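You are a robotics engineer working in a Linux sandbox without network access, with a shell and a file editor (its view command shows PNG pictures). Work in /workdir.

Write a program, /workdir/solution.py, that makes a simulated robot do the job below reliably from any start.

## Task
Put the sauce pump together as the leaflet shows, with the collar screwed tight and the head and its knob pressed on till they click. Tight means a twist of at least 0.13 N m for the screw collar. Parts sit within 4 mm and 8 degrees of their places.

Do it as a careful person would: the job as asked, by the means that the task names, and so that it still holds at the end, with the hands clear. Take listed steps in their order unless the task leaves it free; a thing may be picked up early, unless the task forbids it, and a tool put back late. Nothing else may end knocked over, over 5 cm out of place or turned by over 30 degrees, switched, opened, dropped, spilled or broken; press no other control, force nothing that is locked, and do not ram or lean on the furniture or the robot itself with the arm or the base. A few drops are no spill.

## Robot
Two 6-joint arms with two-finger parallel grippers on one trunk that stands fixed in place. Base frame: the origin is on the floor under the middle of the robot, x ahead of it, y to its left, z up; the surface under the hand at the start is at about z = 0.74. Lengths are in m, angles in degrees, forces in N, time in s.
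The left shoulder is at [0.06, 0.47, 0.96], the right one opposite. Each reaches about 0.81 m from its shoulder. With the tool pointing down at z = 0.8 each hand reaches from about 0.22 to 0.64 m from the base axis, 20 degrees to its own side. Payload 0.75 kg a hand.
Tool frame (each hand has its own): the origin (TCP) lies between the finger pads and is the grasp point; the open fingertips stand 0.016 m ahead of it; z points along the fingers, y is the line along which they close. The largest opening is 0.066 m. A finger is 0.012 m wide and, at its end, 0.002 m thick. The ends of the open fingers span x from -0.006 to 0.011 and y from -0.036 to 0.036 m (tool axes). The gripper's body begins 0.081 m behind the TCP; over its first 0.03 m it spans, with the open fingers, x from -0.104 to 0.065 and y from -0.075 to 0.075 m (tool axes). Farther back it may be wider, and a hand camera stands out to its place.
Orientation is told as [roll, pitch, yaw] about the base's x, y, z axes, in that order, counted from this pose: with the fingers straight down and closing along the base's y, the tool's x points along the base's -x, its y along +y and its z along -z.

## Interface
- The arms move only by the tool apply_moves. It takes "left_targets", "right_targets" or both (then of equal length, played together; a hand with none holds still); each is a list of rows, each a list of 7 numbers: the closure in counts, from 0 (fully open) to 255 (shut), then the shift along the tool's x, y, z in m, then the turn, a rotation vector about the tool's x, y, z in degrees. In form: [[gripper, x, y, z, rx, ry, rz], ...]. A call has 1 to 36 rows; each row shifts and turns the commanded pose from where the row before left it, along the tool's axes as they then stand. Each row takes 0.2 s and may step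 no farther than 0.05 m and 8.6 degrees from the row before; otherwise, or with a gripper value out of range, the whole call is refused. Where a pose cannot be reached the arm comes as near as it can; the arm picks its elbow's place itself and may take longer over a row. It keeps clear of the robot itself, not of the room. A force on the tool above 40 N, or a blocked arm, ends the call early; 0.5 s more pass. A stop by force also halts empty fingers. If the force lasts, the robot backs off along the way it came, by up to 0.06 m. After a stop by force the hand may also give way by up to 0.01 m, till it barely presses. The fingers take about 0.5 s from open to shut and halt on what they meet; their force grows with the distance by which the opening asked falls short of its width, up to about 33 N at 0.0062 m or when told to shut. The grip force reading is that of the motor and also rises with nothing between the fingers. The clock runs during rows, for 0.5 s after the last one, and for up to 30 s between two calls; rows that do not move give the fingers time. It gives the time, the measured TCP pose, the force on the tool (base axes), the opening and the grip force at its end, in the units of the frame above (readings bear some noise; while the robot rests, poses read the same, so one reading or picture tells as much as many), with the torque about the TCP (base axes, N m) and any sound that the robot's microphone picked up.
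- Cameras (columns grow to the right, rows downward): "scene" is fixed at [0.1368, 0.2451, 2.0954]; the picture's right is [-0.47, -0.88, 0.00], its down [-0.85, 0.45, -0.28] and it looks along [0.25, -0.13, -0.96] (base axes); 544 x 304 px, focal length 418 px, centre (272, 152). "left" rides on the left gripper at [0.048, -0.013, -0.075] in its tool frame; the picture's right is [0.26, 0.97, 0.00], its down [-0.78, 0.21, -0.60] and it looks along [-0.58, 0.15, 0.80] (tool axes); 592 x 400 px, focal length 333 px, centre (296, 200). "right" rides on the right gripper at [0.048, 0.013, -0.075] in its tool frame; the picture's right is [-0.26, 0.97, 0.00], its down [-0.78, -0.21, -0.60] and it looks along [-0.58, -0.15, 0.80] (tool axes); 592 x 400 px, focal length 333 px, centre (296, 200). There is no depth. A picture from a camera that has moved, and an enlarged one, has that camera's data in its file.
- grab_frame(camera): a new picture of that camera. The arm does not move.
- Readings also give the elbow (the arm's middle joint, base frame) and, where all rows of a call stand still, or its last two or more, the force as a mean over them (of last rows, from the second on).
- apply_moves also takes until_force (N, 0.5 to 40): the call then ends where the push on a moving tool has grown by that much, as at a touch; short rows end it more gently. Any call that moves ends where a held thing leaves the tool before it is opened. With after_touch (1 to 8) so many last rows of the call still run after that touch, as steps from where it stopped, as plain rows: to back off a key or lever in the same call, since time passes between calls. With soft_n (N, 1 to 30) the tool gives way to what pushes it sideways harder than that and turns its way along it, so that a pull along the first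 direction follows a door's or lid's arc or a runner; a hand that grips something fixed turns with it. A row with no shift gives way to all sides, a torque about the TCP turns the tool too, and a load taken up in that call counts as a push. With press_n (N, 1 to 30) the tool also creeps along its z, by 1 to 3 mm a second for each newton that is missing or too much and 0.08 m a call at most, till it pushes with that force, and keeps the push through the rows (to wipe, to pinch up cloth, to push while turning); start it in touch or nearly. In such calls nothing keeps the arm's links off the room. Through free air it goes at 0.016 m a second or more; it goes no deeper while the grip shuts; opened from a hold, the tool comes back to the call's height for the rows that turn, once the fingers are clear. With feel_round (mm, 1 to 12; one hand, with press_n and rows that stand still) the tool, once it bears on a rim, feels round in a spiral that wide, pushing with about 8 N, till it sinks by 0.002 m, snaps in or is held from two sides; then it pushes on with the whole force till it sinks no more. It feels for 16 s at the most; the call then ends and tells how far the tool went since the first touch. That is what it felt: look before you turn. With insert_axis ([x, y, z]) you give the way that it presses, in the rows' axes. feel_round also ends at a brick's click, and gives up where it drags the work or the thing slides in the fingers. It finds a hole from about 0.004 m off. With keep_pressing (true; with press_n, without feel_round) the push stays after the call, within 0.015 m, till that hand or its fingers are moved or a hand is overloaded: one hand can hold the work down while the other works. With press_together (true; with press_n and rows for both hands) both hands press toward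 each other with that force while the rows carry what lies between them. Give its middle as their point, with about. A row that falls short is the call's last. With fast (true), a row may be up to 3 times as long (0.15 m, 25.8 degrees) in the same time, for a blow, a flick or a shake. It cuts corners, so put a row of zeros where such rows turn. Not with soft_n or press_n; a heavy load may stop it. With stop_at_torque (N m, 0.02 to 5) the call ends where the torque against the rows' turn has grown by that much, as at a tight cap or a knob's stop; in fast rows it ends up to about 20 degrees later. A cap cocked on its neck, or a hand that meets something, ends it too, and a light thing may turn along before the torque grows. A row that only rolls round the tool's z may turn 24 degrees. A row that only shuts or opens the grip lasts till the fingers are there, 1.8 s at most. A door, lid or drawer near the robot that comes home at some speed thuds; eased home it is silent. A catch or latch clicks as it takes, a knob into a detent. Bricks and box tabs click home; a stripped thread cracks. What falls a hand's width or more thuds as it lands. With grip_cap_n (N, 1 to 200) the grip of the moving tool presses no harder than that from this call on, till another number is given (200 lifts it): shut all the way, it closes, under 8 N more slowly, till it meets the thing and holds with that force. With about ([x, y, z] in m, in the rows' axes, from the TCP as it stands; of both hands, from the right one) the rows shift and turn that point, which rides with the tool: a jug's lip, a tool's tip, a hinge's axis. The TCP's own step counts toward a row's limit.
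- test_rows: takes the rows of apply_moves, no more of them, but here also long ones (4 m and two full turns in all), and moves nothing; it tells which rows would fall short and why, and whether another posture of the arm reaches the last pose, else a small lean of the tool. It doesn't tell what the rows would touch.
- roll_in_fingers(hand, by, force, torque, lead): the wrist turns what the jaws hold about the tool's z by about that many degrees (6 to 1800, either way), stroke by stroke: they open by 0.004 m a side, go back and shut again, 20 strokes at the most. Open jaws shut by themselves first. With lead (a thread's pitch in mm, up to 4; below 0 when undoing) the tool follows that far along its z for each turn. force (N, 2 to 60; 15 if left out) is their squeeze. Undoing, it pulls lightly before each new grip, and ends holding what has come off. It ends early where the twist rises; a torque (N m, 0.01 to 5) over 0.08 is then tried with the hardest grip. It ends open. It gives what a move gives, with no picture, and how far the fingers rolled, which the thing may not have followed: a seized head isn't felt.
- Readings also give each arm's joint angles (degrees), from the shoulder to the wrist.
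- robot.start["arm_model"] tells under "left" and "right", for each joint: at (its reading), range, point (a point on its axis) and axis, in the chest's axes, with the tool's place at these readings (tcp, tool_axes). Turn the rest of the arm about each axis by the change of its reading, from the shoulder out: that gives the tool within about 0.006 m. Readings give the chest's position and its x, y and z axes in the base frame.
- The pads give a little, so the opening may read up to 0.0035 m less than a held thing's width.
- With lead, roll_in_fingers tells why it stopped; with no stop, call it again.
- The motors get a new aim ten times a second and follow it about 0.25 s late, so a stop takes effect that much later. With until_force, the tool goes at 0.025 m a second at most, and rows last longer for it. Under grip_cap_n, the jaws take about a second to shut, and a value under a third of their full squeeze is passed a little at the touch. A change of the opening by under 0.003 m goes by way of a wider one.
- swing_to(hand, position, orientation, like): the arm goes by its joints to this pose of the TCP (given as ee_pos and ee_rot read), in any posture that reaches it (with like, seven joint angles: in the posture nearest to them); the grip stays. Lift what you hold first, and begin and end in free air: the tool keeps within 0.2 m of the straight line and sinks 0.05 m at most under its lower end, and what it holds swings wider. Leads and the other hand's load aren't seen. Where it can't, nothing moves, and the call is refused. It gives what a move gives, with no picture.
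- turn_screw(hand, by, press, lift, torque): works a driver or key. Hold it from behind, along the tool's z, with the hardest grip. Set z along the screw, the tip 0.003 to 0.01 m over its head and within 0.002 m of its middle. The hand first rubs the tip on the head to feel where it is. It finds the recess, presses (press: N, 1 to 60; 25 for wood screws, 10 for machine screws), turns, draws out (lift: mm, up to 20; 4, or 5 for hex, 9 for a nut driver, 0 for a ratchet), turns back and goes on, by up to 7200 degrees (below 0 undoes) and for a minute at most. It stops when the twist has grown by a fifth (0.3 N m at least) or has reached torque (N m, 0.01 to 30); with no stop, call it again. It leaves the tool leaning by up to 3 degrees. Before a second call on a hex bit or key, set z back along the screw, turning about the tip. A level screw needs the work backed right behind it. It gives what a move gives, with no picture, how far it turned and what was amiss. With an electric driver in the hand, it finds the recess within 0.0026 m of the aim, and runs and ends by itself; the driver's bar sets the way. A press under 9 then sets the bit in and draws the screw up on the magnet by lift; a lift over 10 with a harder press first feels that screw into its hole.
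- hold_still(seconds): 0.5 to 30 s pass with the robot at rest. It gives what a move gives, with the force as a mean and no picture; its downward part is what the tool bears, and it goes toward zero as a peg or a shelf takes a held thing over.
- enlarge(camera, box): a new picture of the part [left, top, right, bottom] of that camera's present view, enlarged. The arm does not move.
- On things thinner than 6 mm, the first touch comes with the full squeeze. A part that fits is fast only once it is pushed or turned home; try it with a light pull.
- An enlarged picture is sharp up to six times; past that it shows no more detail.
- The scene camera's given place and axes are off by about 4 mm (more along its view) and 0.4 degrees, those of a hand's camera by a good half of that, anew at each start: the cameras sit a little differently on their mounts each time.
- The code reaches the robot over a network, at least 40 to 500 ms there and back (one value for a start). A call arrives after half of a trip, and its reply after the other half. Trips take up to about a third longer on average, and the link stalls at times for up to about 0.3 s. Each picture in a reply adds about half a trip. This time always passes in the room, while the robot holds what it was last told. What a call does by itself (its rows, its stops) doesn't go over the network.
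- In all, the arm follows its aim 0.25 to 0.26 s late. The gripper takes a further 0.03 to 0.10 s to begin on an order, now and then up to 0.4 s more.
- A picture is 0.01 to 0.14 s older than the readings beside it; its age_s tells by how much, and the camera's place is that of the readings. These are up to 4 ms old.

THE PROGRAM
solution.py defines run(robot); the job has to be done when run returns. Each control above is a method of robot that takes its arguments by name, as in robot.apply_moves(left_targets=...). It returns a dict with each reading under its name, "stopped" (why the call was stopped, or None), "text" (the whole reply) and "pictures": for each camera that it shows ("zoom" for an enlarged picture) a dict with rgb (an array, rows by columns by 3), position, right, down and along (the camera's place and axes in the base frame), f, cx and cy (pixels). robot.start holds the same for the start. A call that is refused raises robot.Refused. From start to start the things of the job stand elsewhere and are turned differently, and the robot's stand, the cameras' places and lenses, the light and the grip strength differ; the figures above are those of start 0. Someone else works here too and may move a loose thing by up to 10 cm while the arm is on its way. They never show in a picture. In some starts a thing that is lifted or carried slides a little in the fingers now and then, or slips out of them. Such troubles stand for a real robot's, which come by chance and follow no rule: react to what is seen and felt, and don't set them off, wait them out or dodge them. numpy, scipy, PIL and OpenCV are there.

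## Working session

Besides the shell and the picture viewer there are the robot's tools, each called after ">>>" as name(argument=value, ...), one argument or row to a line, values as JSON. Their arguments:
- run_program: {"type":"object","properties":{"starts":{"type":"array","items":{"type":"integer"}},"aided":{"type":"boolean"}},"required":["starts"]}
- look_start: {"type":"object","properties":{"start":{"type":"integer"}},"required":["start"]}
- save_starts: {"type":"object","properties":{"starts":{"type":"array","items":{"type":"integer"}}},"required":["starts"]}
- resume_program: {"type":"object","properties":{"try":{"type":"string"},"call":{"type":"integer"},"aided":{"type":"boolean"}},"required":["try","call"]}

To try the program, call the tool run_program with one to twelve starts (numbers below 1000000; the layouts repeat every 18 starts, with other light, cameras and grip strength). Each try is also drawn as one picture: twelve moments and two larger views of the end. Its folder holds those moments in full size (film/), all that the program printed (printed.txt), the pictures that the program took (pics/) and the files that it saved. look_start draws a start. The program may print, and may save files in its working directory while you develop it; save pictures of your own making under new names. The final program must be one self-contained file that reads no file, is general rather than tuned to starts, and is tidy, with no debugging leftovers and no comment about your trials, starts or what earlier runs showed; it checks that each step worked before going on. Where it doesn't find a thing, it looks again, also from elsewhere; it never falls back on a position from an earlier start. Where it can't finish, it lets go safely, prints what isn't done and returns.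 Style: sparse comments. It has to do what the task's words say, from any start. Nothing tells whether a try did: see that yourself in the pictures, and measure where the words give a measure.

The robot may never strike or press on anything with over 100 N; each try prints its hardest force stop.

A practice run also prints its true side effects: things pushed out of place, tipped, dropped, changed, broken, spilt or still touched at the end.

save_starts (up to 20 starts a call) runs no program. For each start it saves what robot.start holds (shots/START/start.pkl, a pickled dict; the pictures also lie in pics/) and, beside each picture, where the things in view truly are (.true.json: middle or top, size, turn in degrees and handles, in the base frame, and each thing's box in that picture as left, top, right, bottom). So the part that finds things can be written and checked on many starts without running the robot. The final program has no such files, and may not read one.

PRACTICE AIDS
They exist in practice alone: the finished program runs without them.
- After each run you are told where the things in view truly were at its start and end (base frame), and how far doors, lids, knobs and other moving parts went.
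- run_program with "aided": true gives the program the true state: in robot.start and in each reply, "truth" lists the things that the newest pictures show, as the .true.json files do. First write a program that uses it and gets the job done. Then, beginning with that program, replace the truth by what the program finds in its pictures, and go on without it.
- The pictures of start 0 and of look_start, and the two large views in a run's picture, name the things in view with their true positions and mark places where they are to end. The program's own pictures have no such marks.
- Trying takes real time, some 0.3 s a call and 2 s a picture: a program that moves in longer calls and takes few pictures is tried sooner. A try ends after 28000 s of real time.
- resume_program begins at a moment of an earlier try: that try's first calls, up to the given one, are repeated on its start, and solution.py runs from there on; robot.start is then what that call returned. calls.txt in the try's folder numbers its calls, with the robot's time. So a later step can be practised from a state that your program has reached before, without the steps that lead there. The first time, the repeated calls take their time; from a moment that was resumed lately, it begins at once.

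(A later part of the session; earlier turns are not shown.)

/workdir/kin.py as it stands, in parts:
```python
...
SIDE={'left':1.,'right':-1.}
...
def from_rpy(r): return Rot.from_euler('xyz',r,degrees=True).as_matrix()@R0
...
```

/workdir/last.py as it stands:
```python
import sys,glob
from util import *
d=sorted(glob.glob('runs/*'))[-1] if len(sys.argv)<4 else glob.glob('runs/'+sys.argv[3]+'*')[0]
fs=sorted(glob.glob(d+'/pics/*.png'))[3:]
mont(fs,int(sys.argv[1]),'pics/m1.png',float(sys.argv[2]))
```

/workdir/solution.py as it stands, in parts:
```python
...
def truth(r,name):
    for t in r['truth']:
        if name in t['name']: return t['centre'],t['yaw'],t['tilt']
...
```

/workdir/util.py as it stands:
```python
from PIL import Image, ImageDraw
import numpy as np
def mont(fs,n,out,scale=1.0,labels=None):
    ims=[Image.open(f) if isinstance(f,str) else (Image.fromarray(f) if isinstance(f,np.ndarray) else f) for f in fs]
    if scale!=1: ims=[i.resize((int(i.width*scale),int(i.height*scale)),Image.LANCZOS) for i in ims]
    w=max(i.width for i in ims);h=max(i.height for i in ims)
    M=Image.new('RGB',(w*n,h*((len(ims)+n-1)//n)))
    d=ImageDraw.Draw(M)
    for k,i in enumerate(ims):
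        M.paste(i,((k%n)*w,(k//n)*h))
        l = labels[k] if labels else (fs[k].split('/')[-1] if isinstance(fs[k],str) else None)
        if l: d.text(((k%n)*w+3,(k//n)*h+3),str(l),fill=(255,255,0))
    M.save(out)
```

View /workdir/pics/m1.png

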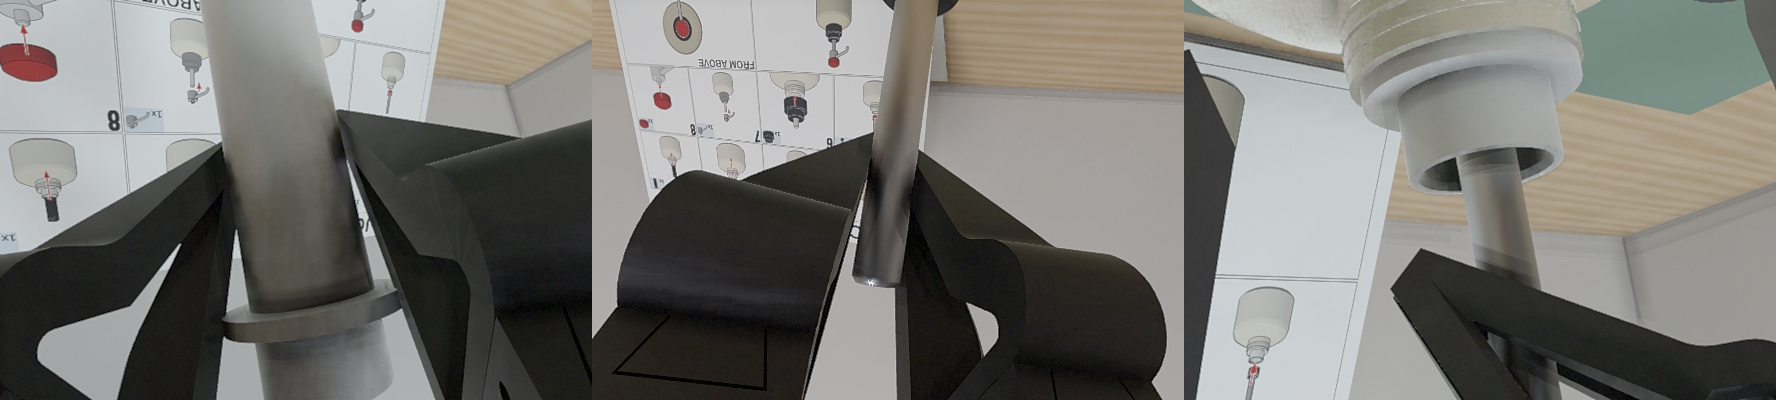

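```bash
cd /workdir; python3 -c "
from kin import *
import pickle
np.set_printoptions(precision=4,suppress=True)
for h in SIDE:
    P=[];Q=[]
    for i in range(18):
        s=pickle.load(open(f'shots/{i}/start.pkl','rb')); R=from_rpy(s[h+'_ee_rot']); c=s['pictures'][h]
        P.append(R.T@(c['position']-np.array(s[h+'_ee_pos']))); Q.append(R.T@np.array([c['right'],c['down'],c['along']]).T)
    print(np.mean(P,0),np.std(P,0),np.mean(Q,0).tolist(),np.std(Q,0).max())
"
mkdir -p src; cat > src/a_core.py <<'EOF'
"""Puts the sauce pump together: barrel, ball, spring, plunger, collar, head, knob."""
import cv2
import numpy as np
from scipy.optimize import least_squares
from scipy.spatial.transform import Rotation

UP = np.array([0.0, 0.0, 1.0])
TABLE_Z = 0.74
BOARD_Z = 0.75
BOARD_HALF = np.array([0.16, 0.38])


class Trouble(Exception):
    """A step did not work; it may be tried again."""


def norm(v):
    return np.linalg.norm(v, axis=-1)


def unit(v):
    v = np.asarray(v, float)
    return v / np.maximum(norm(v), 1e-12)[..., None]


def wrap(deg):
    return (deg + 180) % 360 - 180


def heading(v):
    return np.degrees(np.arctan2(v[1], v[0]))


def angle(a, b):
    return np.degrees(np.arccos(np.clip(unit(a) @ unit(b), -1, 1)))


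def rot(vec):
    return cv2.Rodrigues(np.asarray(vec, float))[0]


def rotvec(R):
    return Rotation.from_matrix(R).as_rotvec()


def spin(axis, deg):
    return rot(np.eye(3)[axis] * np.radians(deg))


# ---------------------------------------------------------------- kinematics

DOWN = np.diag([-1.0, 1.0, -1.0])
FLANGE = np.array([[0.0, 0, 1], [0, 1, 0], [-1, 0, 0]])
UPPER, FORE, HAND, BEND = np.hypot(0.3, 0.06), 0.3, 0.2, np.arctan2(0.06, 0.3)
STIFFNESS = np.radians([43, 265, 227, 10, 37, 10.4])
JOINT_LOW = np.array([-100, -60, 30, -160, 16, -165])
JOINT_HIGH = np.array([130, 66, 160, 160, 116, 165])
OPENING = 0.066


def shoulder(side):
    return np.array([0.06, 0.47 * side, 0.96])


def tilted(azimuth, tilt):
    """Tool axes with the fingers raised by tilt from straight down, pointing toward azimuth."""
    return spin(2, azimuth) @ spin(1, -tilt) @ DOWN


def forward(side, q):
    """Tool position and axes, and a point on and the direction of each joint's axis."""
    a = spin(2, -side * q[0])
    b = a @ spin(1, q[1])
    c = b @ spin(1, q[2] - 90)
    d = c @ spin(0, -side * q[3])
    e = d @ spin(1, q[4])
    f = e @ spin(0, -side * q[5])
    base = shoulder(side)
    elbow = base + b @ [0.06, 0, 0.3]
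    wrist = elbow + FORE * c[:, 0]
    points = np.array([base, base, elbow, wrist, wrist, wrist])
    axes = np.array([-side * UP, a[:, 1], a[:, 1], -side * c[:, 0], d[:, 1], -side * e[:, 0]])
    return wrist + HAND * f[:, 0], f @ FLANGE, points, axes


def inverse(side, p, R):
    w = p - HAND * R[:, 2] - shoulder(side)
    c = (w @ w - UPPER ** 2 - FORE ** 2) / (2 * UPPER * FORE)
    if abs(c) > 1:
        return None
    e = np.arccos(c)
    lean = np.arctan2(norm(w[:2]), w[2]) - np.arctan2(FORE * np.sin(e), UPPER + FORE * np.cos(e))
    q1, q2 = np.degrees([lean - BEND, e + BEND])
    m = (spin(2, heading(w)) @ spin(1, q1 + q2 - 90)).T @ R @ FLANGE.T
    q3, q4, q5 = np.degrees([np.arctan2(m[1, 0], -m[2, 0]), np.arccos(np.clip(m[0, 0], -1, 1)),
                             np.arctan2(m[0, 1], m[0, 2])])
    return np.array([-side * heading(w), q1, q2, -side * q3, q4, -side * q5])


def closure(gap):
    return int(np.clip(round(255 * (1 - gap / OPENING)), 0, 255))


class Arm:
    """One arm, commanded by its joints, with its friction and its reading errors taken out."""

    def __init__(self, robot, name):
        self.robot, self.name = robot, name
        self.side = 1 if name == "left" else -1
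        self.errors = np.zeros(15)
        self.lens_R = spin(2, -14.8 * self.side) @ np.array([[0, -0.802, -0.5973], [1, 0, 0], [0, -0.5973, 0.802]])
        self.lens_R = Rotation.from_matrix(self.lens_R).as_matrix()
        self.lens_p = np.array([0.048, -0.0133 * self.side, -0.0745])
        self.mount_p, self.mount_R = self.lens_p, self.lens_R
        self.grip, self.aim, self.held = 0, None, None
        self.way = np.zeros(6)
        self.bias = np.zeros((2, 6))
        self.read(robot.start)

    def read(self, reply):
        self.reply = reply
        self.gap = reply[self.name + "_finger_gap"]
        R = Rotation.from_euler("xyz", reply[self.name + "_ee_rot"], degrees=True).as_matrix() @ DOWN
        self.set_reading(np.array(reply[self.name + "_ee_pos"]), R)

    def set_reading(self, p, R):
        q = inverse(self.side, p, R)
        self.q = np.delete(self.reply[self.name + "_joint angles"], 2) if q is None else q
        self.p, self.R = self.pose(self.q)

    def camera(self, q, errors=None):
        e = self.errors if errors is None else errors
        p, R = forward(self.side, q + e[:6])[:2]
        return p + R @ (self.lens_p + e[6:9] / 1000) + e[9:12] / 1000, R @ rot(np.radians(e[12:])) @ self.lens_R

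    def pose(self, q):
        p, R = self.camera(q)
        R = R @ self.mount_R.T
        return p - R @ self.mount_p, R

    def solve(self, p, R):
        e = self.errors
        F = R @ self.mount_R @ self.lens_R.T @ rot(-np.radians(e[12:]))
        q = inverse(self.side, p + R @ self.mount_p - F @ (self.lens_p + e[6:9] / 1000) - e[9:12] / 1000, F)
        return None if q is None else q - e[:6]

    def aim_for(self, q, way, force=None):
        """The command under which joints that move the given way come to rest at q."""
        p, _, points, axes = forward(self.side, q)
        reach = norm(points[2:4, :2] - points[0, :2]) * np.sign([q[1] + 11.3, 1])
        load = 11.0 * reach[0] + 8.5 * reach[1] + 3.3 * (norm(p[:2] - points[0, :2]) - reach[1])
        low = np.array([-0.13, 0.05 * load, 0.15, -0.1, -0.2, -0.2]) + self.bias[0]
        high = np.array([0.11, 0.4 + 0.3 * load, 0.7, 0.25, 0.25, 0.2]) + self.bias[1]
        aim = q - (low + high) / 2 + way * (high - low) / 2
        if force is not None:
            aim = aim + (axes * np.cross(p - points, force)).sum(1) / STIFFNESS
        return aim

    def swing(self, q):
        aim = self.aim_for(q, np.zeros(6))
        p, R = forward(self.side, aim)[:2]
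        rpy = Rotation.from_matrix(R @ DOWN).as_euler("xyz", degrees=True)
        try:
            self.read(self.robot.swing_to(hand=self.name, position=p.tolist(), orientation=rpy.tolist(),
                                          like=np.insert(aim, 2, 0).tolist()))
        except self.robot.Refused:
            raise Trouble("the %s arm finds no way" % self.name)
        self.aim, self.way = aim, np.zeros(6)
        if self.reply["stopped"]:
            self.aim = self.q
            raise Trouble(self.reply["stopped"])

    def play(self, aims, **options):
        """Runs through joint commands, one to a row. Returns why it stopped, or None."""
        rows = []
        p0, R0 = forward(self.side, self.aim)[:2]
        for aim in aims:
            p1, R1 = forward(self.side, aim)[:2]
            turn = rotvec(R0.T @ R1)
            n = int(max(norm(p1 - p0) / 0.045, np.degrees(norm(turn)) / 8)) + 1
            for k in range(n):
                shift = (R0 @ rot(turn * k / n)).T @ (p1 - p0) / n
                rows.append([self.grip] + shift.tolist() + np.degrees(turn / n).tolist())
            p0, R0 = p1, R1
        self.aim, self.sounds = aims[-1], ""
        for k in range(0, len(rows), 36):
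            self.read(self.robot.apply_moves(**{self.name + "_targets": rows[k:k + 36]}, **options))
            self.sounds += " ".join(str(v) for key, v in self.reply.items() if "sound" in key)
            if self.reply["stopped"]:
                self.aim, self.way = self.q, np.zeros(6)
                return self.reply["stopped"]
            if any("out of reach" in key for key in self.reply):
                self.aim = self.q
                self.swing(self.q)
                return "out of reach"
        return None

    def follow(self, path, force=None, **options):
        aims, last = [], self.q
        for q in path:
            self.way = np.clip(self.way + (q - last) / [0.04, 0.08, 0.06, 0.15, 0.12, 0.15], -1, 1)
            aims.append(self.aim_for(q, self.way, force))
            last = q
        return self.play(aims, **options)

    def straight(self, p, R, step=0.012, start=None):
        p0, R0 = (self.p, self.R) if start is None else start
        turn = rotvec(R @ R0.T)
        n = int(max(norm(p - p0) / step, np.degrees(norm(turn)) / 4)) + 1
        path = [self.solve(p0 + (p - p0) * k / n, rot(turn * k / n) @ R0) for k in range(1, n + 1)]
        if any(q is None for q in path):
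            raise Trouble("the %s arm does not reach" % self.name)
        return path

    def line(self, p, R=None, step=0.012, **options):
        stop = self.follow(self.straight(p, self.R if R is None else R, step), **options)
        if stop:
            raise Trouble(stop)

    def sweep(self, a, b):
        """Joint path from a to b that starts and ends gently."""
        far = max(norm(self.pose(a)[0] - self.pose(b)[0]) / 0.03, (abs(b - a) / [4, 4, 5, 9, 6, 9]).max())
        s = np.linspace(0, 1, int(far) + 3)[1:]
        return [a + (b - a) * k for k in 0.4 * s + 0.6 * s * s * (3 - 2 * s)]

    def stroke(self, p, R, tip=np.zeros(3), tol=0.0005, tries=6):
        """Brings the tool's point tip to p. The joints stick, so each try comes down from a short run-up."""
        q = self.solve(p - R @ tip, R)
        lower = self.solve(p - R @ tip - 0.01 * UP, R)
        if q is None or lower is None:
            raise Trouble("the %s arm does not reach" % self.name)
        way = np.where(lower - q < -0.02, -1.0, 1.0)
        back = np.array([0.7, 3.5, 2.0, 1.3, 2.0, 1.3])
        for k in range(tries):
            aim = self.aim_for(q, way)
            stop = self.play([aim - way * back * s for s in (1, 1, 0.3, 0, 0)])
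            if stop:
                raise Trouble(stop)
            self.way = way
            miss = self.p + self.R @ tip - p
            self.bias[(way < 0).astype(int), range(6)] += np.clip(self.q - q, -0.6, 0.6) * 0.6 / (1 + 0.4 * k)
            self.bias = np.clip(self.bias, -0.7, 0.7)
            if norm(miss[:2]) < tol * (1 + 0.12 * k) and abs(miss[2]) < 3 * tol:
                break

    def rest(self):
        """Takes the strain off the joints, so that they stop creeping."""
        self.way = np.zeros(6)
        return self.play([self.aim_for(self.q, self.way)])

    def fingers(self, gap, rows=2, **options):
        self.grip = closure(gap)
        self.way = np.zeros(6)
        return self.play([self.aim_for(self.q, self.way)] * rows, **options)

    def facing(self, p):
        return heading(p - shoulder(self.side))
EOF
cat > src/dbg.py <<'EOF'


import pickle, time as _time
class Logged:
    def __init__(s,robot): s._r=robot; s.start=robot.start; s.Refused=robot.Refused; s.log=[]; s.truth={}; s.note(robot.start)
    def note(s,r):
        for t in r.get('truth',[]): s.truth[t['name'].split()[-1]]=t
    def __getattr__(s,n):
        def f(**k):
            try: r=getattr(s._r,n)(**k)
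            except s.Refused as e: print('   REFUSED',n,e); raise
            s.log.append((n,k,{a:({c:{x:y for x,y in p.items() if x!='rgb'} for c,p in b.items()} if a=='pictures' else b) for a,b in r.items() if a!='text'}))
            s.note(r)
            ex={a:b for a,b in r.items() if any(w in a for w in ('sound','reach','stopped ','short'))}
            if ex: print('   [%d]'%len(s.log),ex)
            return r
        return f
    def save(s): pickle.dump(s.log,open('log.pkl','wb'))
    def T(s,n): t=s.truth[n]; return '%s %s yaw %s tilt %s'%(n,t['centre'],t['yaw'],t['tilt'])
np.set_printoptions(precision=4,suppress=True,linewidth=160,floatmode='fixed',sign=' ')
def mm(v): return '('+' '.join('%.1f'%x for x in np.ravel(v)*1000)+')'
EOF
cat > x_base.py <<'EOF'
CAL0={'left':[0.09,-0.16,0.44,-0.47,-1.38,-1.7,5.4,.3,-5.5,-4.44,.47,1.46,-.19,0,0],'right':[1.65,-.07,.48,-5.48,.51,-.33,-2.1,1.6,-.7,4.01,3.9,1.52,0,.54,0]}
C=np.array([.505,.01,.75])
def setup(robot):
    robot=Logged(robot); L=Arm(robot,'left'); R=Arm(robot,'right')
    for a in (L,R): a.errors=np.array(CAL0[a.name]); a.read(robot.start); a.grip=0 if a.gap>.065 else 255
    return robot,L,R
def go(a,p,R):
    q=a.solve(np.array(p),R)
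    if a.aim is None: a.swing(q)
    else:
        s=a.follow(a.sweep(a.q,q))
        if s: print('GO',s)
def watch(o,t,dist=.24,tilt=42):
    R=tilted(o.facing(t)-o.side*9,tilt); go(o,t-R@o.mount_R[:,2]*dist-R@o.mount_p,R)
def zoom(o,t,size):
    p,R=o.camera(o.q); D=(t-p)@R; u=np.array([296,200])+333*D[:2]/D[2]; w=333*size/D[2]/2
    return o.robot.enlarge(camera=o.name,box=[int(max(u[0]-w*1.48,0)),int(max(u[1]-w,0)),int(min(u[0]+w*1.48,592)),int(min(u[1]+w,400))])
def pick(a,name,g,width,ahead=0.,daz=0,tilt=45,top=1.0,az=None):
    R=tilted(a.facing(g)+daz if az is None else az,tilt); p=g-R[:,2]*ahead
    a.grip=closure(width+.02)
    go(a,p+[0,0,.13]-R[:,2]*.02,R)
    a.line(p+[0,0,.03],R); a.robot.grab_frame(camera=a.name); a.stroke(p+[0,0,.000],R,tol=.0008)
    print(name,'at',mm(a.p-p),a.q); a.fingers(0,5); print('  gap',a.gap,mm(a.p-p))
    off=a.R.T@(g-a.p)
    a.line(np.array([a.p[0],a.p[1],top]),R,step=.02); a.robot.grab_frame(camera=a.name); print('  lifted',a.robot.T(name),a.p+a.R@off,a.gap)
    return off
def park(a): go(a,[0.3,0.3*a.side,1.05],tilted(-20*a.side,20))
def over(a,o,name,off,below,ztop,az=None,C=C):
    R=tilted(a.facing(C) if az is None else az,45); p=np.array([C[0],C[1],ztop+below])-R@off
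    go(a,p+[0,0,.04],R); watch(o,np.array([C[0],C[1],ztop+.01]))
    a.stroke(p+[0,0,.003],R); a.robot.grab_frame(camera=a.name)
    zoom(o,np.array([C[0],C[1],ztop+.01]),.08); print('  over',a.robot.T(name),mm(a.p-p))
    return p,R
def insert(a,o,name,off,below,ztop,depth,az=None,C=C):
    p,R=over(a,o,name,off,below,ztop,az,C)
    if depth>0:
        q=a.q.copy(); q[1]+=.7; a.play([a.aim_for(q,np.array([0,1,0,0,0,0]))]*2); print('  enter',mm(a.p-p))
        a.line(p-[0,0,depth],R,step=.005); print('  down',mm(a.p-p),a.reply[a.name+'_wrist_force'])
        zoom(o,np.array([C[0],C[1],ztop]),.1); print('  in',a.robot.T(name))
    return p,R
def release(a,o,name,ztop):
    a.fingers(a.gap+.016,4)
    a.line(a.p-a.R[:,2]*.05+[0,0,.03]); zoom(o,np.array([C[0],C[1],ztop]),.1); print('  end',a.robot.T(name),'calls',len(a.robot.log))
EOF
cat > x1.py <<'EOF'
def run(robot):
    robot,L,R=setup(robot)
    try:
        park(L); park(R)
        off=pick(R,'barrel',np.array([.628,-.06,.858]),.032,.008,top=1.02)
        insert(R,L,'barrel',off,.108,.858,.09); release(R,L,'barrel',.87); park(R)
        off=pick(L,'ball',np.array([.549,.345,.758]),.016,.0095,tilt=5)
        insert(L,R,'ball',off,.012,.878,0); release(L,R,'ball',.87)
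        off=pick(L,'spring',np.array([.343,.125,.79]),.022,.004,daz=-35)
        insert(L,R,'spring',off,.05,.878,.034); release(L,R,'spring',.87)
        off=pick(L,'plunger',np.array([.535,.25,.835]),.016,.004,daz=-35)
        insert(L,R,'plunger',off,.085,.878,.05); release(L,R,'plunger',.9)
    finally: robot.save()
EOF
cat src/a_core.py src/dbg.py x_base.py x1.py > solution.py; python3 -c "
exec(open('solution.py').read())
import pickle
class Rb: start=pickle.load(open('shots/0/start.pkl','rb'))
a=Arm(Rb,'left'); print(a.lens_R, a.q); a.errors=np.array(CAL0['left']); print(a.solve(*a.pose(a.q)))
"
```

```text
[ 0.048  -0.0129 -0.074 ] [0.0009 0.001  0.0003] [[0.2560280144124644, -0.7757773063266444, -0.5767531324120964], [0.966668046899355, 0.20570977352263758, 0.1524447792559266], [0.00036665487893997446, -0.5965739423245425, 0.8025690561545128]] 0.0010965480887686124
[ 0.048   0.0128 -0.0736] [0.0011 0.0011 0.0003] [[-0.2560511057109664, -0.77591453745084, -0.5765541705001751], [0.966672997664557, -0.2053288813381195, -0.15295781915417506], [0.0002940718449241001, -0.5964920207147598, 0.8026266912751804]] 0.000977250325245966
[[ 0.2554 -0.7754 -0.5775]
 [ 0.9668  0.2049  0.1526]
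 [ 0.0000 -0.5973  0.8020]] [ 39.8168   4.0276  87.9891   0.0118  88.6235  39.7147]
[ 39.8168   4.0276  87.9891   0.0118  88.6235  39.7147]
```

>>> run_program(
  starts=[0],
  aided=true,
)

```text
start 0: the program ran to its end; ended at 155 s after 94 calls; force stops 0; side effects: none; picture: runs/010_start0/film.png
truly, at the start (base frame, m): pump barrel middle [0.628, -0.06, 0.806], turned 132.0 degrees; valve ball middle [0.549, 0.345, 0.758], turned -34.0 degrees; pump spring middle [0.343, 0.125, 0.77], turned -33.0 degrees; pump plunger middle [0.535, 0.25, 0.8], turned -90.0 degrees; screw collar middle [0.525, 0.169, 0.771], turned -20.0 degrees; pump head middle [0.507, -0.213, 0.768], turned -5.0 degrees; push knob middle [0.353, 0.001, 0.75], turned 101.0 degrees; sauce crock middle [0.505, 0.01, 0.804], turned -90.0 degrees; green prep board middle [0.535, 0.01, 0.749], turned -90.0 degrees; brown drumette middle [0.47, -0.438, 0.758], turned -176.0 degrees
truly, at the end (base frame, m): pump barrel middle [0.506, 0.008, 0.822], turned 150.0 degrees; pump plunger middle [0.506, 0.008, 0.888], turned -75.0 degrees; screw collar middle [0.527, 0.168, 0.771], turned -20.0 degrees; pump head middle [0.508, -0.214, 0.768], turned -5.0 degrees; push knob middle [0.353, 0.001, 0.75], turned 101.0 degrees; sauce crock middle [0.506, 0.009, 0.804], turned -90.0 degrees; green prep board middle [0.536, 0.009, 0.749], turned -90.0 degrees; leaflet middle [0.818, -0.001, 0.873], turned -91.0 degrees; brown drumette middle [0.47, -0.438, 0.758], turned -176.0 degrees; yellow drumette middle [0.47, -0.499, 0.759], turned -2.0 degrees; oblong dish middle [0.47, -0.5, 0.746], turned 180.0 degrees
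barrel at (-0.2 0.8 -1.3) [ 34.0088  49.5507  61.3544   5.7042  22.8386   0.0314]
  gap 0.0424 (-0.8 0.8 -1.8)
  lifted barrel [0.629, -0.061, 0.955] yaw 139.0 tilt 2 [ 0.6276 -0.0612  1.0060] 0.0424
  over barrel [0.506, 0.011, 0.916] yaw 150.0 tilt 2 (-0.3 0.3 2.4)
  enter (-0.3 -0.4 -7.5)
  down (-1.2 0.6 -90.1) [-5.8, -3.7, 3.7]
  in barrel [0.505, 0.011, 0.824] yaw 151.0 tilt 2
  end barrel [0.505, 0.01, 0.822] yaw 151.0 tilt 0 calls 23
ball at (1.4 1.0 4.8) [ 14.0836  43.7418  80.7298   0.5387  51.3210   0.7440]
  gap 0.0139 (3.2 1.3 5.0)
  lifted ball [0.55, 0.345, 0.983] yaw -34.0 tilt 7 [ 0.5477  0.3451  0.9815] 0.0139
  over ball [0.507, 0.01, 0.892] yaw -73.0 tilt 46 (-0.3 -0.4 2.4)
  end ball [0.506, 0.01, 0.78] yaw -125.0 tilt 82 calls 47
spring at (-0.0 0.9 -0.2) [  36.9219   29.1537  120.7001   95.5260   33.5776 -133.1576]
  gap 0.0197 (0.5 0.1 0.5)
  lifted spring [0.345, 0.127, 0.972] yaw -33.0 tilt 1 [ 0.3427  0.1268  0.9914] 0.0197
  over spring [0.505, 0.01, 0.911] yaw 6.0 tilt 1 (-0.5 0.1 3.5)
  enter (-0.7 0.5 -3.1)
  down (1.0 -1.6 -34.3) [1.2, -1.4, 7.1]
  in spring [0.506, 0.008, 0.874] yaw 6.0 tilt 2
  end spring [0.507, 0.009, 0.808] yaw 7.0 tilt 0 calls 72
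plunger at (0.8 0.3 1.2) [  13.8854   31.3001  102.0219   71.7025   33.8029 -102.2149]
  gap 0.0084 (0.6 0.4 0.2)
  lifted plunger [0.536, 0.251, 0.957] yaw -90.0 tilt 0 [ 0.5346  0.2507  0.9914] 0.0084
  over plunger [0.505, 0.01, 0.929] yaw -75.0 tilt 1 (-0.3 -0.3 1.6)
  enter (-0.6 0.3 -6.5)
  down (1.1 -1.9 -39.7) [-0.5, 0.6, 11.0]
  in plunger [0.507, 0.008, 0.888] yaw -75.0 tilt 1
  end plunger [0.506, 0.008, 0.888] yaw -75.0 tilt 0 calls 94
```

```bash
cd /workdir; python3 last.py 6 0.5
```

```text
(no output)
```

View /workdir/pics/m1.png

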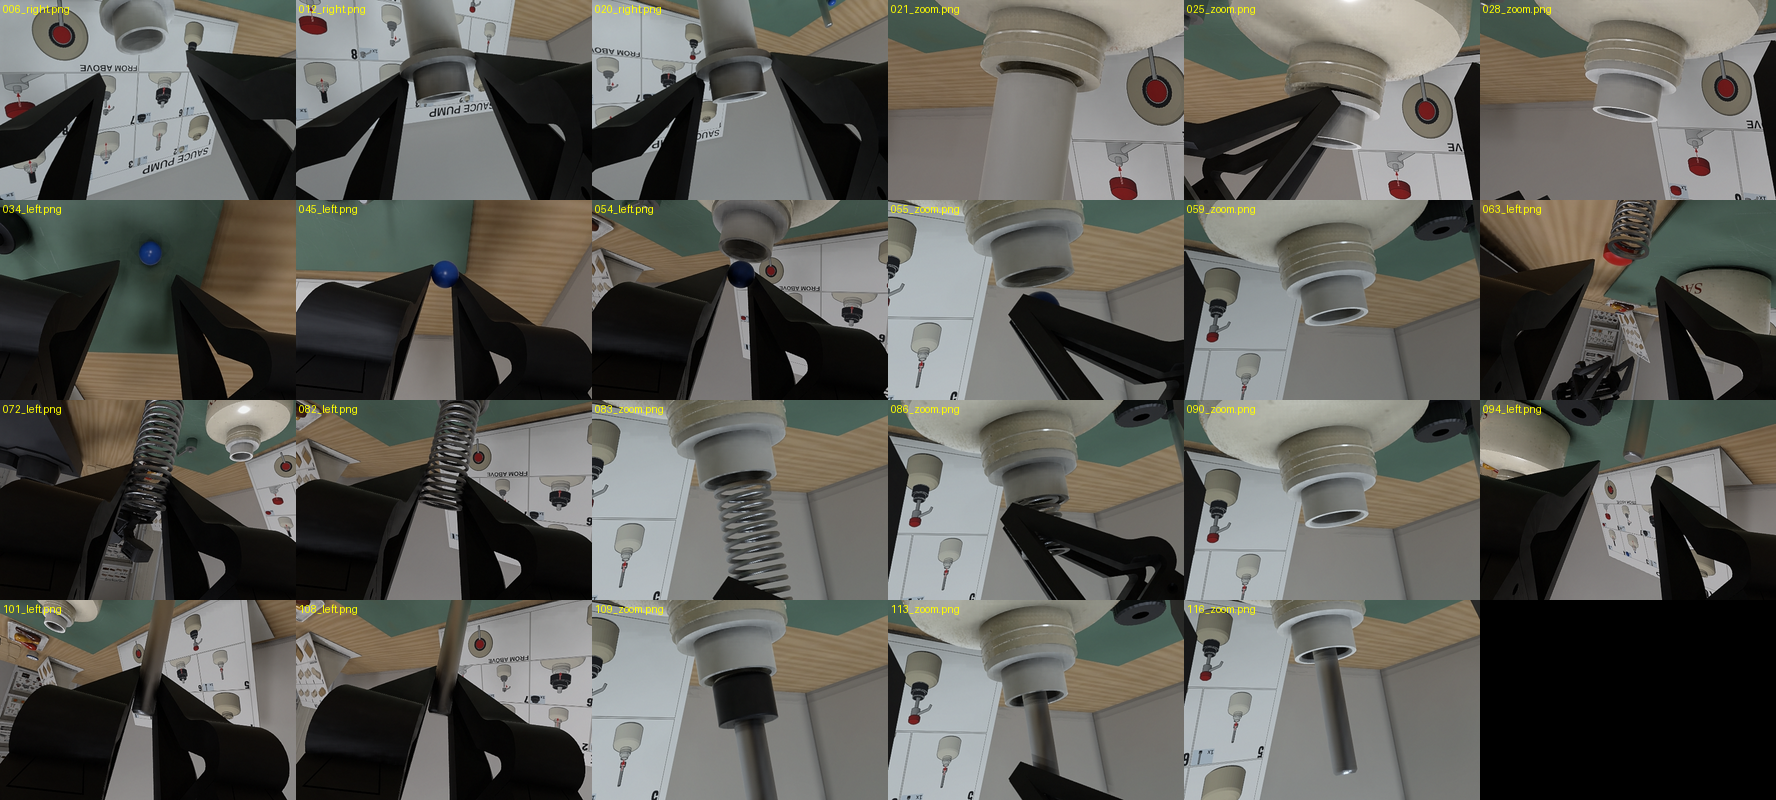

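```bash
cd /workdir && ls && cat src/a_core.py
```

```text
an1.py
an2.py
an3.py
an4.py
an5.py
an6.py
arm0.py
arm1.py
e1.py
e2.py
e3.py
e4.py
e5.py
exp_base.py
kin.py
last.py
layouts.pkl
layouts.txt
pics
runs
shots
solution.py
src
start0
util.py
views0.pkl
vis.py
x1.py
x_base.py
"""Puts the sauce pump together: barrel, ball, spring, plunger, collar, head, knob."""
import cv2
import numpy as np
from scipy.optimize import least_squares
from scipy.spatial.transform import Rotation

UP = np.array([0.0, 0.0, 1.0])
TABLE_Z = 0.74
BOARD_Z = 0.75
BOARD_HALF = np.array([0.16, 0.38])


class Trouble(Exception):
    """A step did not work; it may be tried again."""


def norm(v):
    return np.linalg.norm(v, axis=-1)


def unit(v):
    v = np.asarray(v, float)
    return v / np.maximum(norm(v), 1e-12)[..., None]


def wrap(deg):
    return (deg + 180) % 360 - 180


def heading(v):
    return np.degrees(np.arctan2(v[1], v[0]))


def angle(a, b):
    return np.degrees(np.arccos(np.clip(unit(a) @ unit(b), -1, 1)))


def rot(vec):
    return cv2.Rodrigues(np.asarray(vec, float))[0]


def rotvec(R):
    return Rotation.from_matrix(R).as_rotvec()


def spin(axis, deg):
    return rot(np.eye(3)[axis] * np.radians(deg))


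# ---------------------------------------------------------------- kinematics

DOWN = np.diag([-1.0, 1.0, -1.0])
FLANGE = np.array([[0.0, 0, 1], [0, 1, 0], [-1, 0, 0]])
UPPER, FORE, HAND, BEND = np.hypot(0.3, 0.06), 0.3, 0.2, np.arctan2(0.06, 0.3)
STIFFNESS = np.radians([43, 265, 227, 10, 37, 10.4])
JOINT_LOW = np.array([-100, -60, 30, -160, 16, -165])
JOINT_HIGH = np.array([130, 66, 160, 160, 116, 165])
OPENING = 0.066


def shoulder(side):
    return np.array([0.06, 0.47 * side, 0.96])


def tilted(azimuth, tilt):
    """Tool axes with the fingers raised by tilt from straight down, pointing toward azimuth."""
    return spin(2, azimuth) @ spin(1, -tilt) @ DOWN


def forward(side, q):
    """Tool position and axes, and a point on and the direction of each joint's axis."""
    a = spin(2, -side * q[0])
    b = a @ spin(1, q[1])
    c = b @ spin(1, q[2] - 90)
    d = c @ spin(0, -side * q[3])
    e = d @ spin(1, q[4])
    f = e @ spin(0, -side * q[5])
    base = shoulder(side)
    elbow = base + b @ [0.06, 0, 0.3]
    wrist = elbow + FORE * c[:, 0]
    points = np.array([base, base, elbow, wrist, wrist, wrist])
    axes = np.array([-side * UP, a[:, 1], a[:, 1], -side * c[:, 0], d[:, 1], -side * e[:, 0]])
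    return wrist + HAND * f[:, 0], f @ FLANGE, points, axes


def inverse(side, p, R):
    w = p - HAND * R[:, 2] - shoulder(side)
    c = (w @ w - UPPER ** 2 - FORE ** 2) / (2 * UPPER * FORE)
    if abs(c) > 1:
        return None
    e = np.arccos(c)
    lean = np.arctan2(norm(w[:2]), w[2]) - np.arctan2(FORE * np.sin(e), UPPER + FORE * np.cos(e))
    q1, q2 = np.degrees([lean - BEND, e + BEND])
    m = (spin(2, heading(w)) @ spin(1, q1 + q2 - 90)).T @ R @ FLANGE.T
    q3, q4, q5 = np.degrees([np.arctan2(m[1, 0], -m[2, 0]), np.arccos(np.clip(m[0, 0], -1, 1)),
                             np.arctan2(m[0, 1], m[0, 2])])
    return np.array([-side * heading(w), q1, q2, -side * q3, q4, -side * q5])


def closure(gap):
    return int(np.clip(round(255 * (1 - gap / OPENING)), 0, 255))


class Arm:
    """One arm, commanded by its joints, with its friction and its reading errors taken out."""

    def __init__(self, robot, name):
        self.robot, self.name = robot, name
        self.side = 1 if name == "left" else -1
        self.errors = np.zeros(15)
        self.lens_R = spin(2, -14.8 * self.side) @ np.array([[0, -0.802, -0.5973], [1, 0, 0], [0, -0.5973, 0.802]])
        self.lens_R = Rotation.from_matrix(self.lens_R).as_matrix()
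        self.lens_p = np.array([0.048, -0.0133 * self.side, -0.0745])
        self.mount_p, self.mount_R = self.lens_p, self.lens_R
        self.grip, self.aim, self.held = 0, None, None
        self.way = np.zeros(6)
        self.bias = np.zeros((2, 6))
        self.read(robot.start)

    def read(self, reply):
        self.reply = reply
        self.gap = reply[self.name + "_finger_gap"]
        R = Rotation.from_euler("xyz", reply[self.name + "_ee_rot"], degrees=True).as_matrix() @ DOWN
        self.set_reading(np.array(reply[self.name + "_ee_pos"]), R)

    def set_reading(self, p, R):
        q = inverse(self.side, p, R)
        self.q = np.delete(self.reply[self.name + "_joint angles"], 2) if q is None else q
        self.p, self.R = self.pose(self.q)

    def camera(self, q, errors=None):
        e = self.errors if errors is None else errors
        p, R = forward(self.side, q + e[:6])[:2]
        return p + R @ (self.lens_p + e[6:9] / 1000) + e[9:12] / 1000, R @ rot(np.radians(e[12:])) @ self.lens_R

    def pose(self, q):
        p, R = self.camera(q)
        R = R @ self.mount_R.T
        return p - R @ self.mount_p, R

    def solve(self, p, R):
        e = self.errors
        F = R @ self.mount_R @ self.lens_R.T @ rot(-np.radians(e[12:]))
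        q = inverse(self.side, p + R @ self.mount_p - F @ (self.lens_p + e[6:9] / 1000) - e[9:12] / 1000, F)
        return None if q is None else q - e[:6]

    def aim_for(self, q, way, force=None):
        """The command under which joints that move the given way come to rest at q."""
        p, _, points, axes = forward(self.side, q)
        reach = norm(points[2:4, :2] - points[0, :2]) * np.sign([q[1] + 11.3, 1])
        load = 11.0 * reach[0] + 8.5 * reach[1] + 3.3 * (norm(p[:2] - points[0, :2]) - reach[1])
        low = np.array([-0.13, 0.05 * load, 0.15, -0.1, -0.2, -0.2]) + self.bias[0]
        high = np.array([0.11, 0.4 + 0.3 * load, 0.7, 0.25, 0.25, 0.2]) + self.bias[1]
        aim = q - (low + high) / 2 + way * (high - low) / 2
        if force is not None:
            aim = aim + (axes * np.cross(p - points, force)).sum(1) / STIFFNESS
        return aim

    def swing(self, q):
        aim = self.aim_for(q, np.zeros(6))
        p, R = forward(self.side, aim)[:2]
        rpy = Rotation.from_matrix(R @ DOWN).as_euler("xyz", degrees=True)
        try:
            self.read(self.robot.swing_to(hand=self.name, position=p.tolist(), orientation=rpy.tolist(),
                                          like=np.insert(aim, 2, 0).tolist()))
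        except self.robot.Refused:
            raise Trouble("the %s arm finds no way" % self.name)
        self.aim, self.way = aim, np.zeros(6)
        if self.reply["stopped"]:
            self.aim = self.q
            raise Trouble(self.reply["stopped"])

    def play(self, aims, **options):
        """Runs through joint commands, one to a row. Returns why it stopped, or None."""
        rows = []
        p0, R0 = forward(self.side, self.aim)[:2]
        for aim in aims:
            p1, R1 = forward(self.side, aim)[:2]
            turn = rotvec(R0.T @ R1)
            n = int(max(norm(p1 - p0) / 0.045, np.degrees(norm(turn)) / 8)) + 1
            for k in range(n):
                shift = (R0 @ rot(turn * k / n)).T @ (p1 - p0) / n
                rows.append([self.grip] + shift.tolist() + np.degrees(turn / n).tolist())
            p0, R0 = p1, R1
        self.aim, self.sounds = aims[-1], ""
        for k in range(0, len(rows), 36):
            self.read(self.robot.apply_moves(**{self.name + "_targets": rows[k:k + 36]}, **options))
            self.sounds += " ".join(str(v) for key, v in self.reply.items() if "sound" in key)
            if self.reply["stopped"]:
                self.aim, self.way = self.q, np.zeros(6)
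                return self.reply["stopped"]
            if any("out of reach" in key for key in self.reply):
                self.aim = self.q
                self.swing(self.q)
                return "out of reach"
        return None

    def follow(self, path, force=None, **options):
        aims, last = [], self.q
        for q in path:
            self.way = np.clip(self.way + (q - last) / [0.04, 0.08, 0.06, 0.15, 0.12, 0.15], -1, 1)
            aims.append(self.aim_for(q, self.way, force))
            last = q
        return self.play(aims, **options)

    def straight(self, p, R, step=0.012, start=None):
        p0, R0 = (self.p, self.R) if start is None else start
        turn = rotvec(R @ R0.T)
        n = int(max(norm(p - p0) / step, np.degrees(norm(turn)) / 4)) + 1
        path = [self.solve(p0 + (p - p0) * k / n, rot(turn * k / n) @ R0) for k in range(1, n + 1)]
        if any(q is None for q in path):
            raise Trouble("the %s arm does not reach" % self.name)
        return path

    def line(self, p, R=None, step=0.012, **options):
        stop = self.follow(self.straight(p, self.R if R is None else R, step), **options)
        if stop:
            raise Trouble(stop)

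    def sweep(self, a, b):
        """Joint path from a to b that starts and ends gently."""
        far = max(norm(self.pose(a)[0] - self.pose(b)[0]) / 0.03, (abs(b - a) / [4, 4, 5, 9, 6, 9]).max())
        s = np.linspace(0, 1, int(far) + 3)[1:]
        return [a + (b - a) * k for k in 0.4 * s + 0.6 * s * s * (3 - 2 * s)]

    def stroke(self, p, R, tip=np.zeros(3), tol=0.0005, tries=6):
        """Brings the tool's point tip to p. The joints stick, so each try comes down from a short run-up."""
        q = self.solve(p - R @ tip, R)
        lower = self.solve(p - R @ tip - 0.01 * UP, R)
        if q is None or lower is None:
            raise Trouble("the %s arm does not reach" % self.name)
        way = np.where(lower - q < -0.02, -1.0, 1.0)
        back = np.array([0.7, 3.5, 2.0, 1.3, 2.0, 1.3])
        for k in range(tries):
            aim = self.aim_for(q, way)
            stop = self.play([aim - way * back * s for s in (1, 1, 0.3, 0, 0)])
            if stop:
                raise Trouble(stop)
            self.way = way
            miss = self.p + self.R @ tip - p
            self.bias[(way < 0).astype(int), range(6)] += np.clip(self.q - q, -0.6, 0.6) * 0.6 / (1 + 0.4 * k)
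            self.bias = np.clip(self.bias, -0.7, 0.7)
            if norm(miss[:2]) < tol * (1 + 0.12 * k) and abs(miss[2]) < 3 * tol:
                break

    def rest(self):
        """Takes the strain off the joints, so that they stop creeping."""
        self.way = np.zeros(6)
        return self.play([self.aim_for(self.q, self.way)])

    def fingers(self, gap, rows=2, **options):
        self.grip = closure(gap)
        self.way = np.zeros(6)
        return self.play([self.aim_for(self.q, self.way)] * rows, **options)

    def facing(self, p):
        return heading(p - shoulder(self.side))
```

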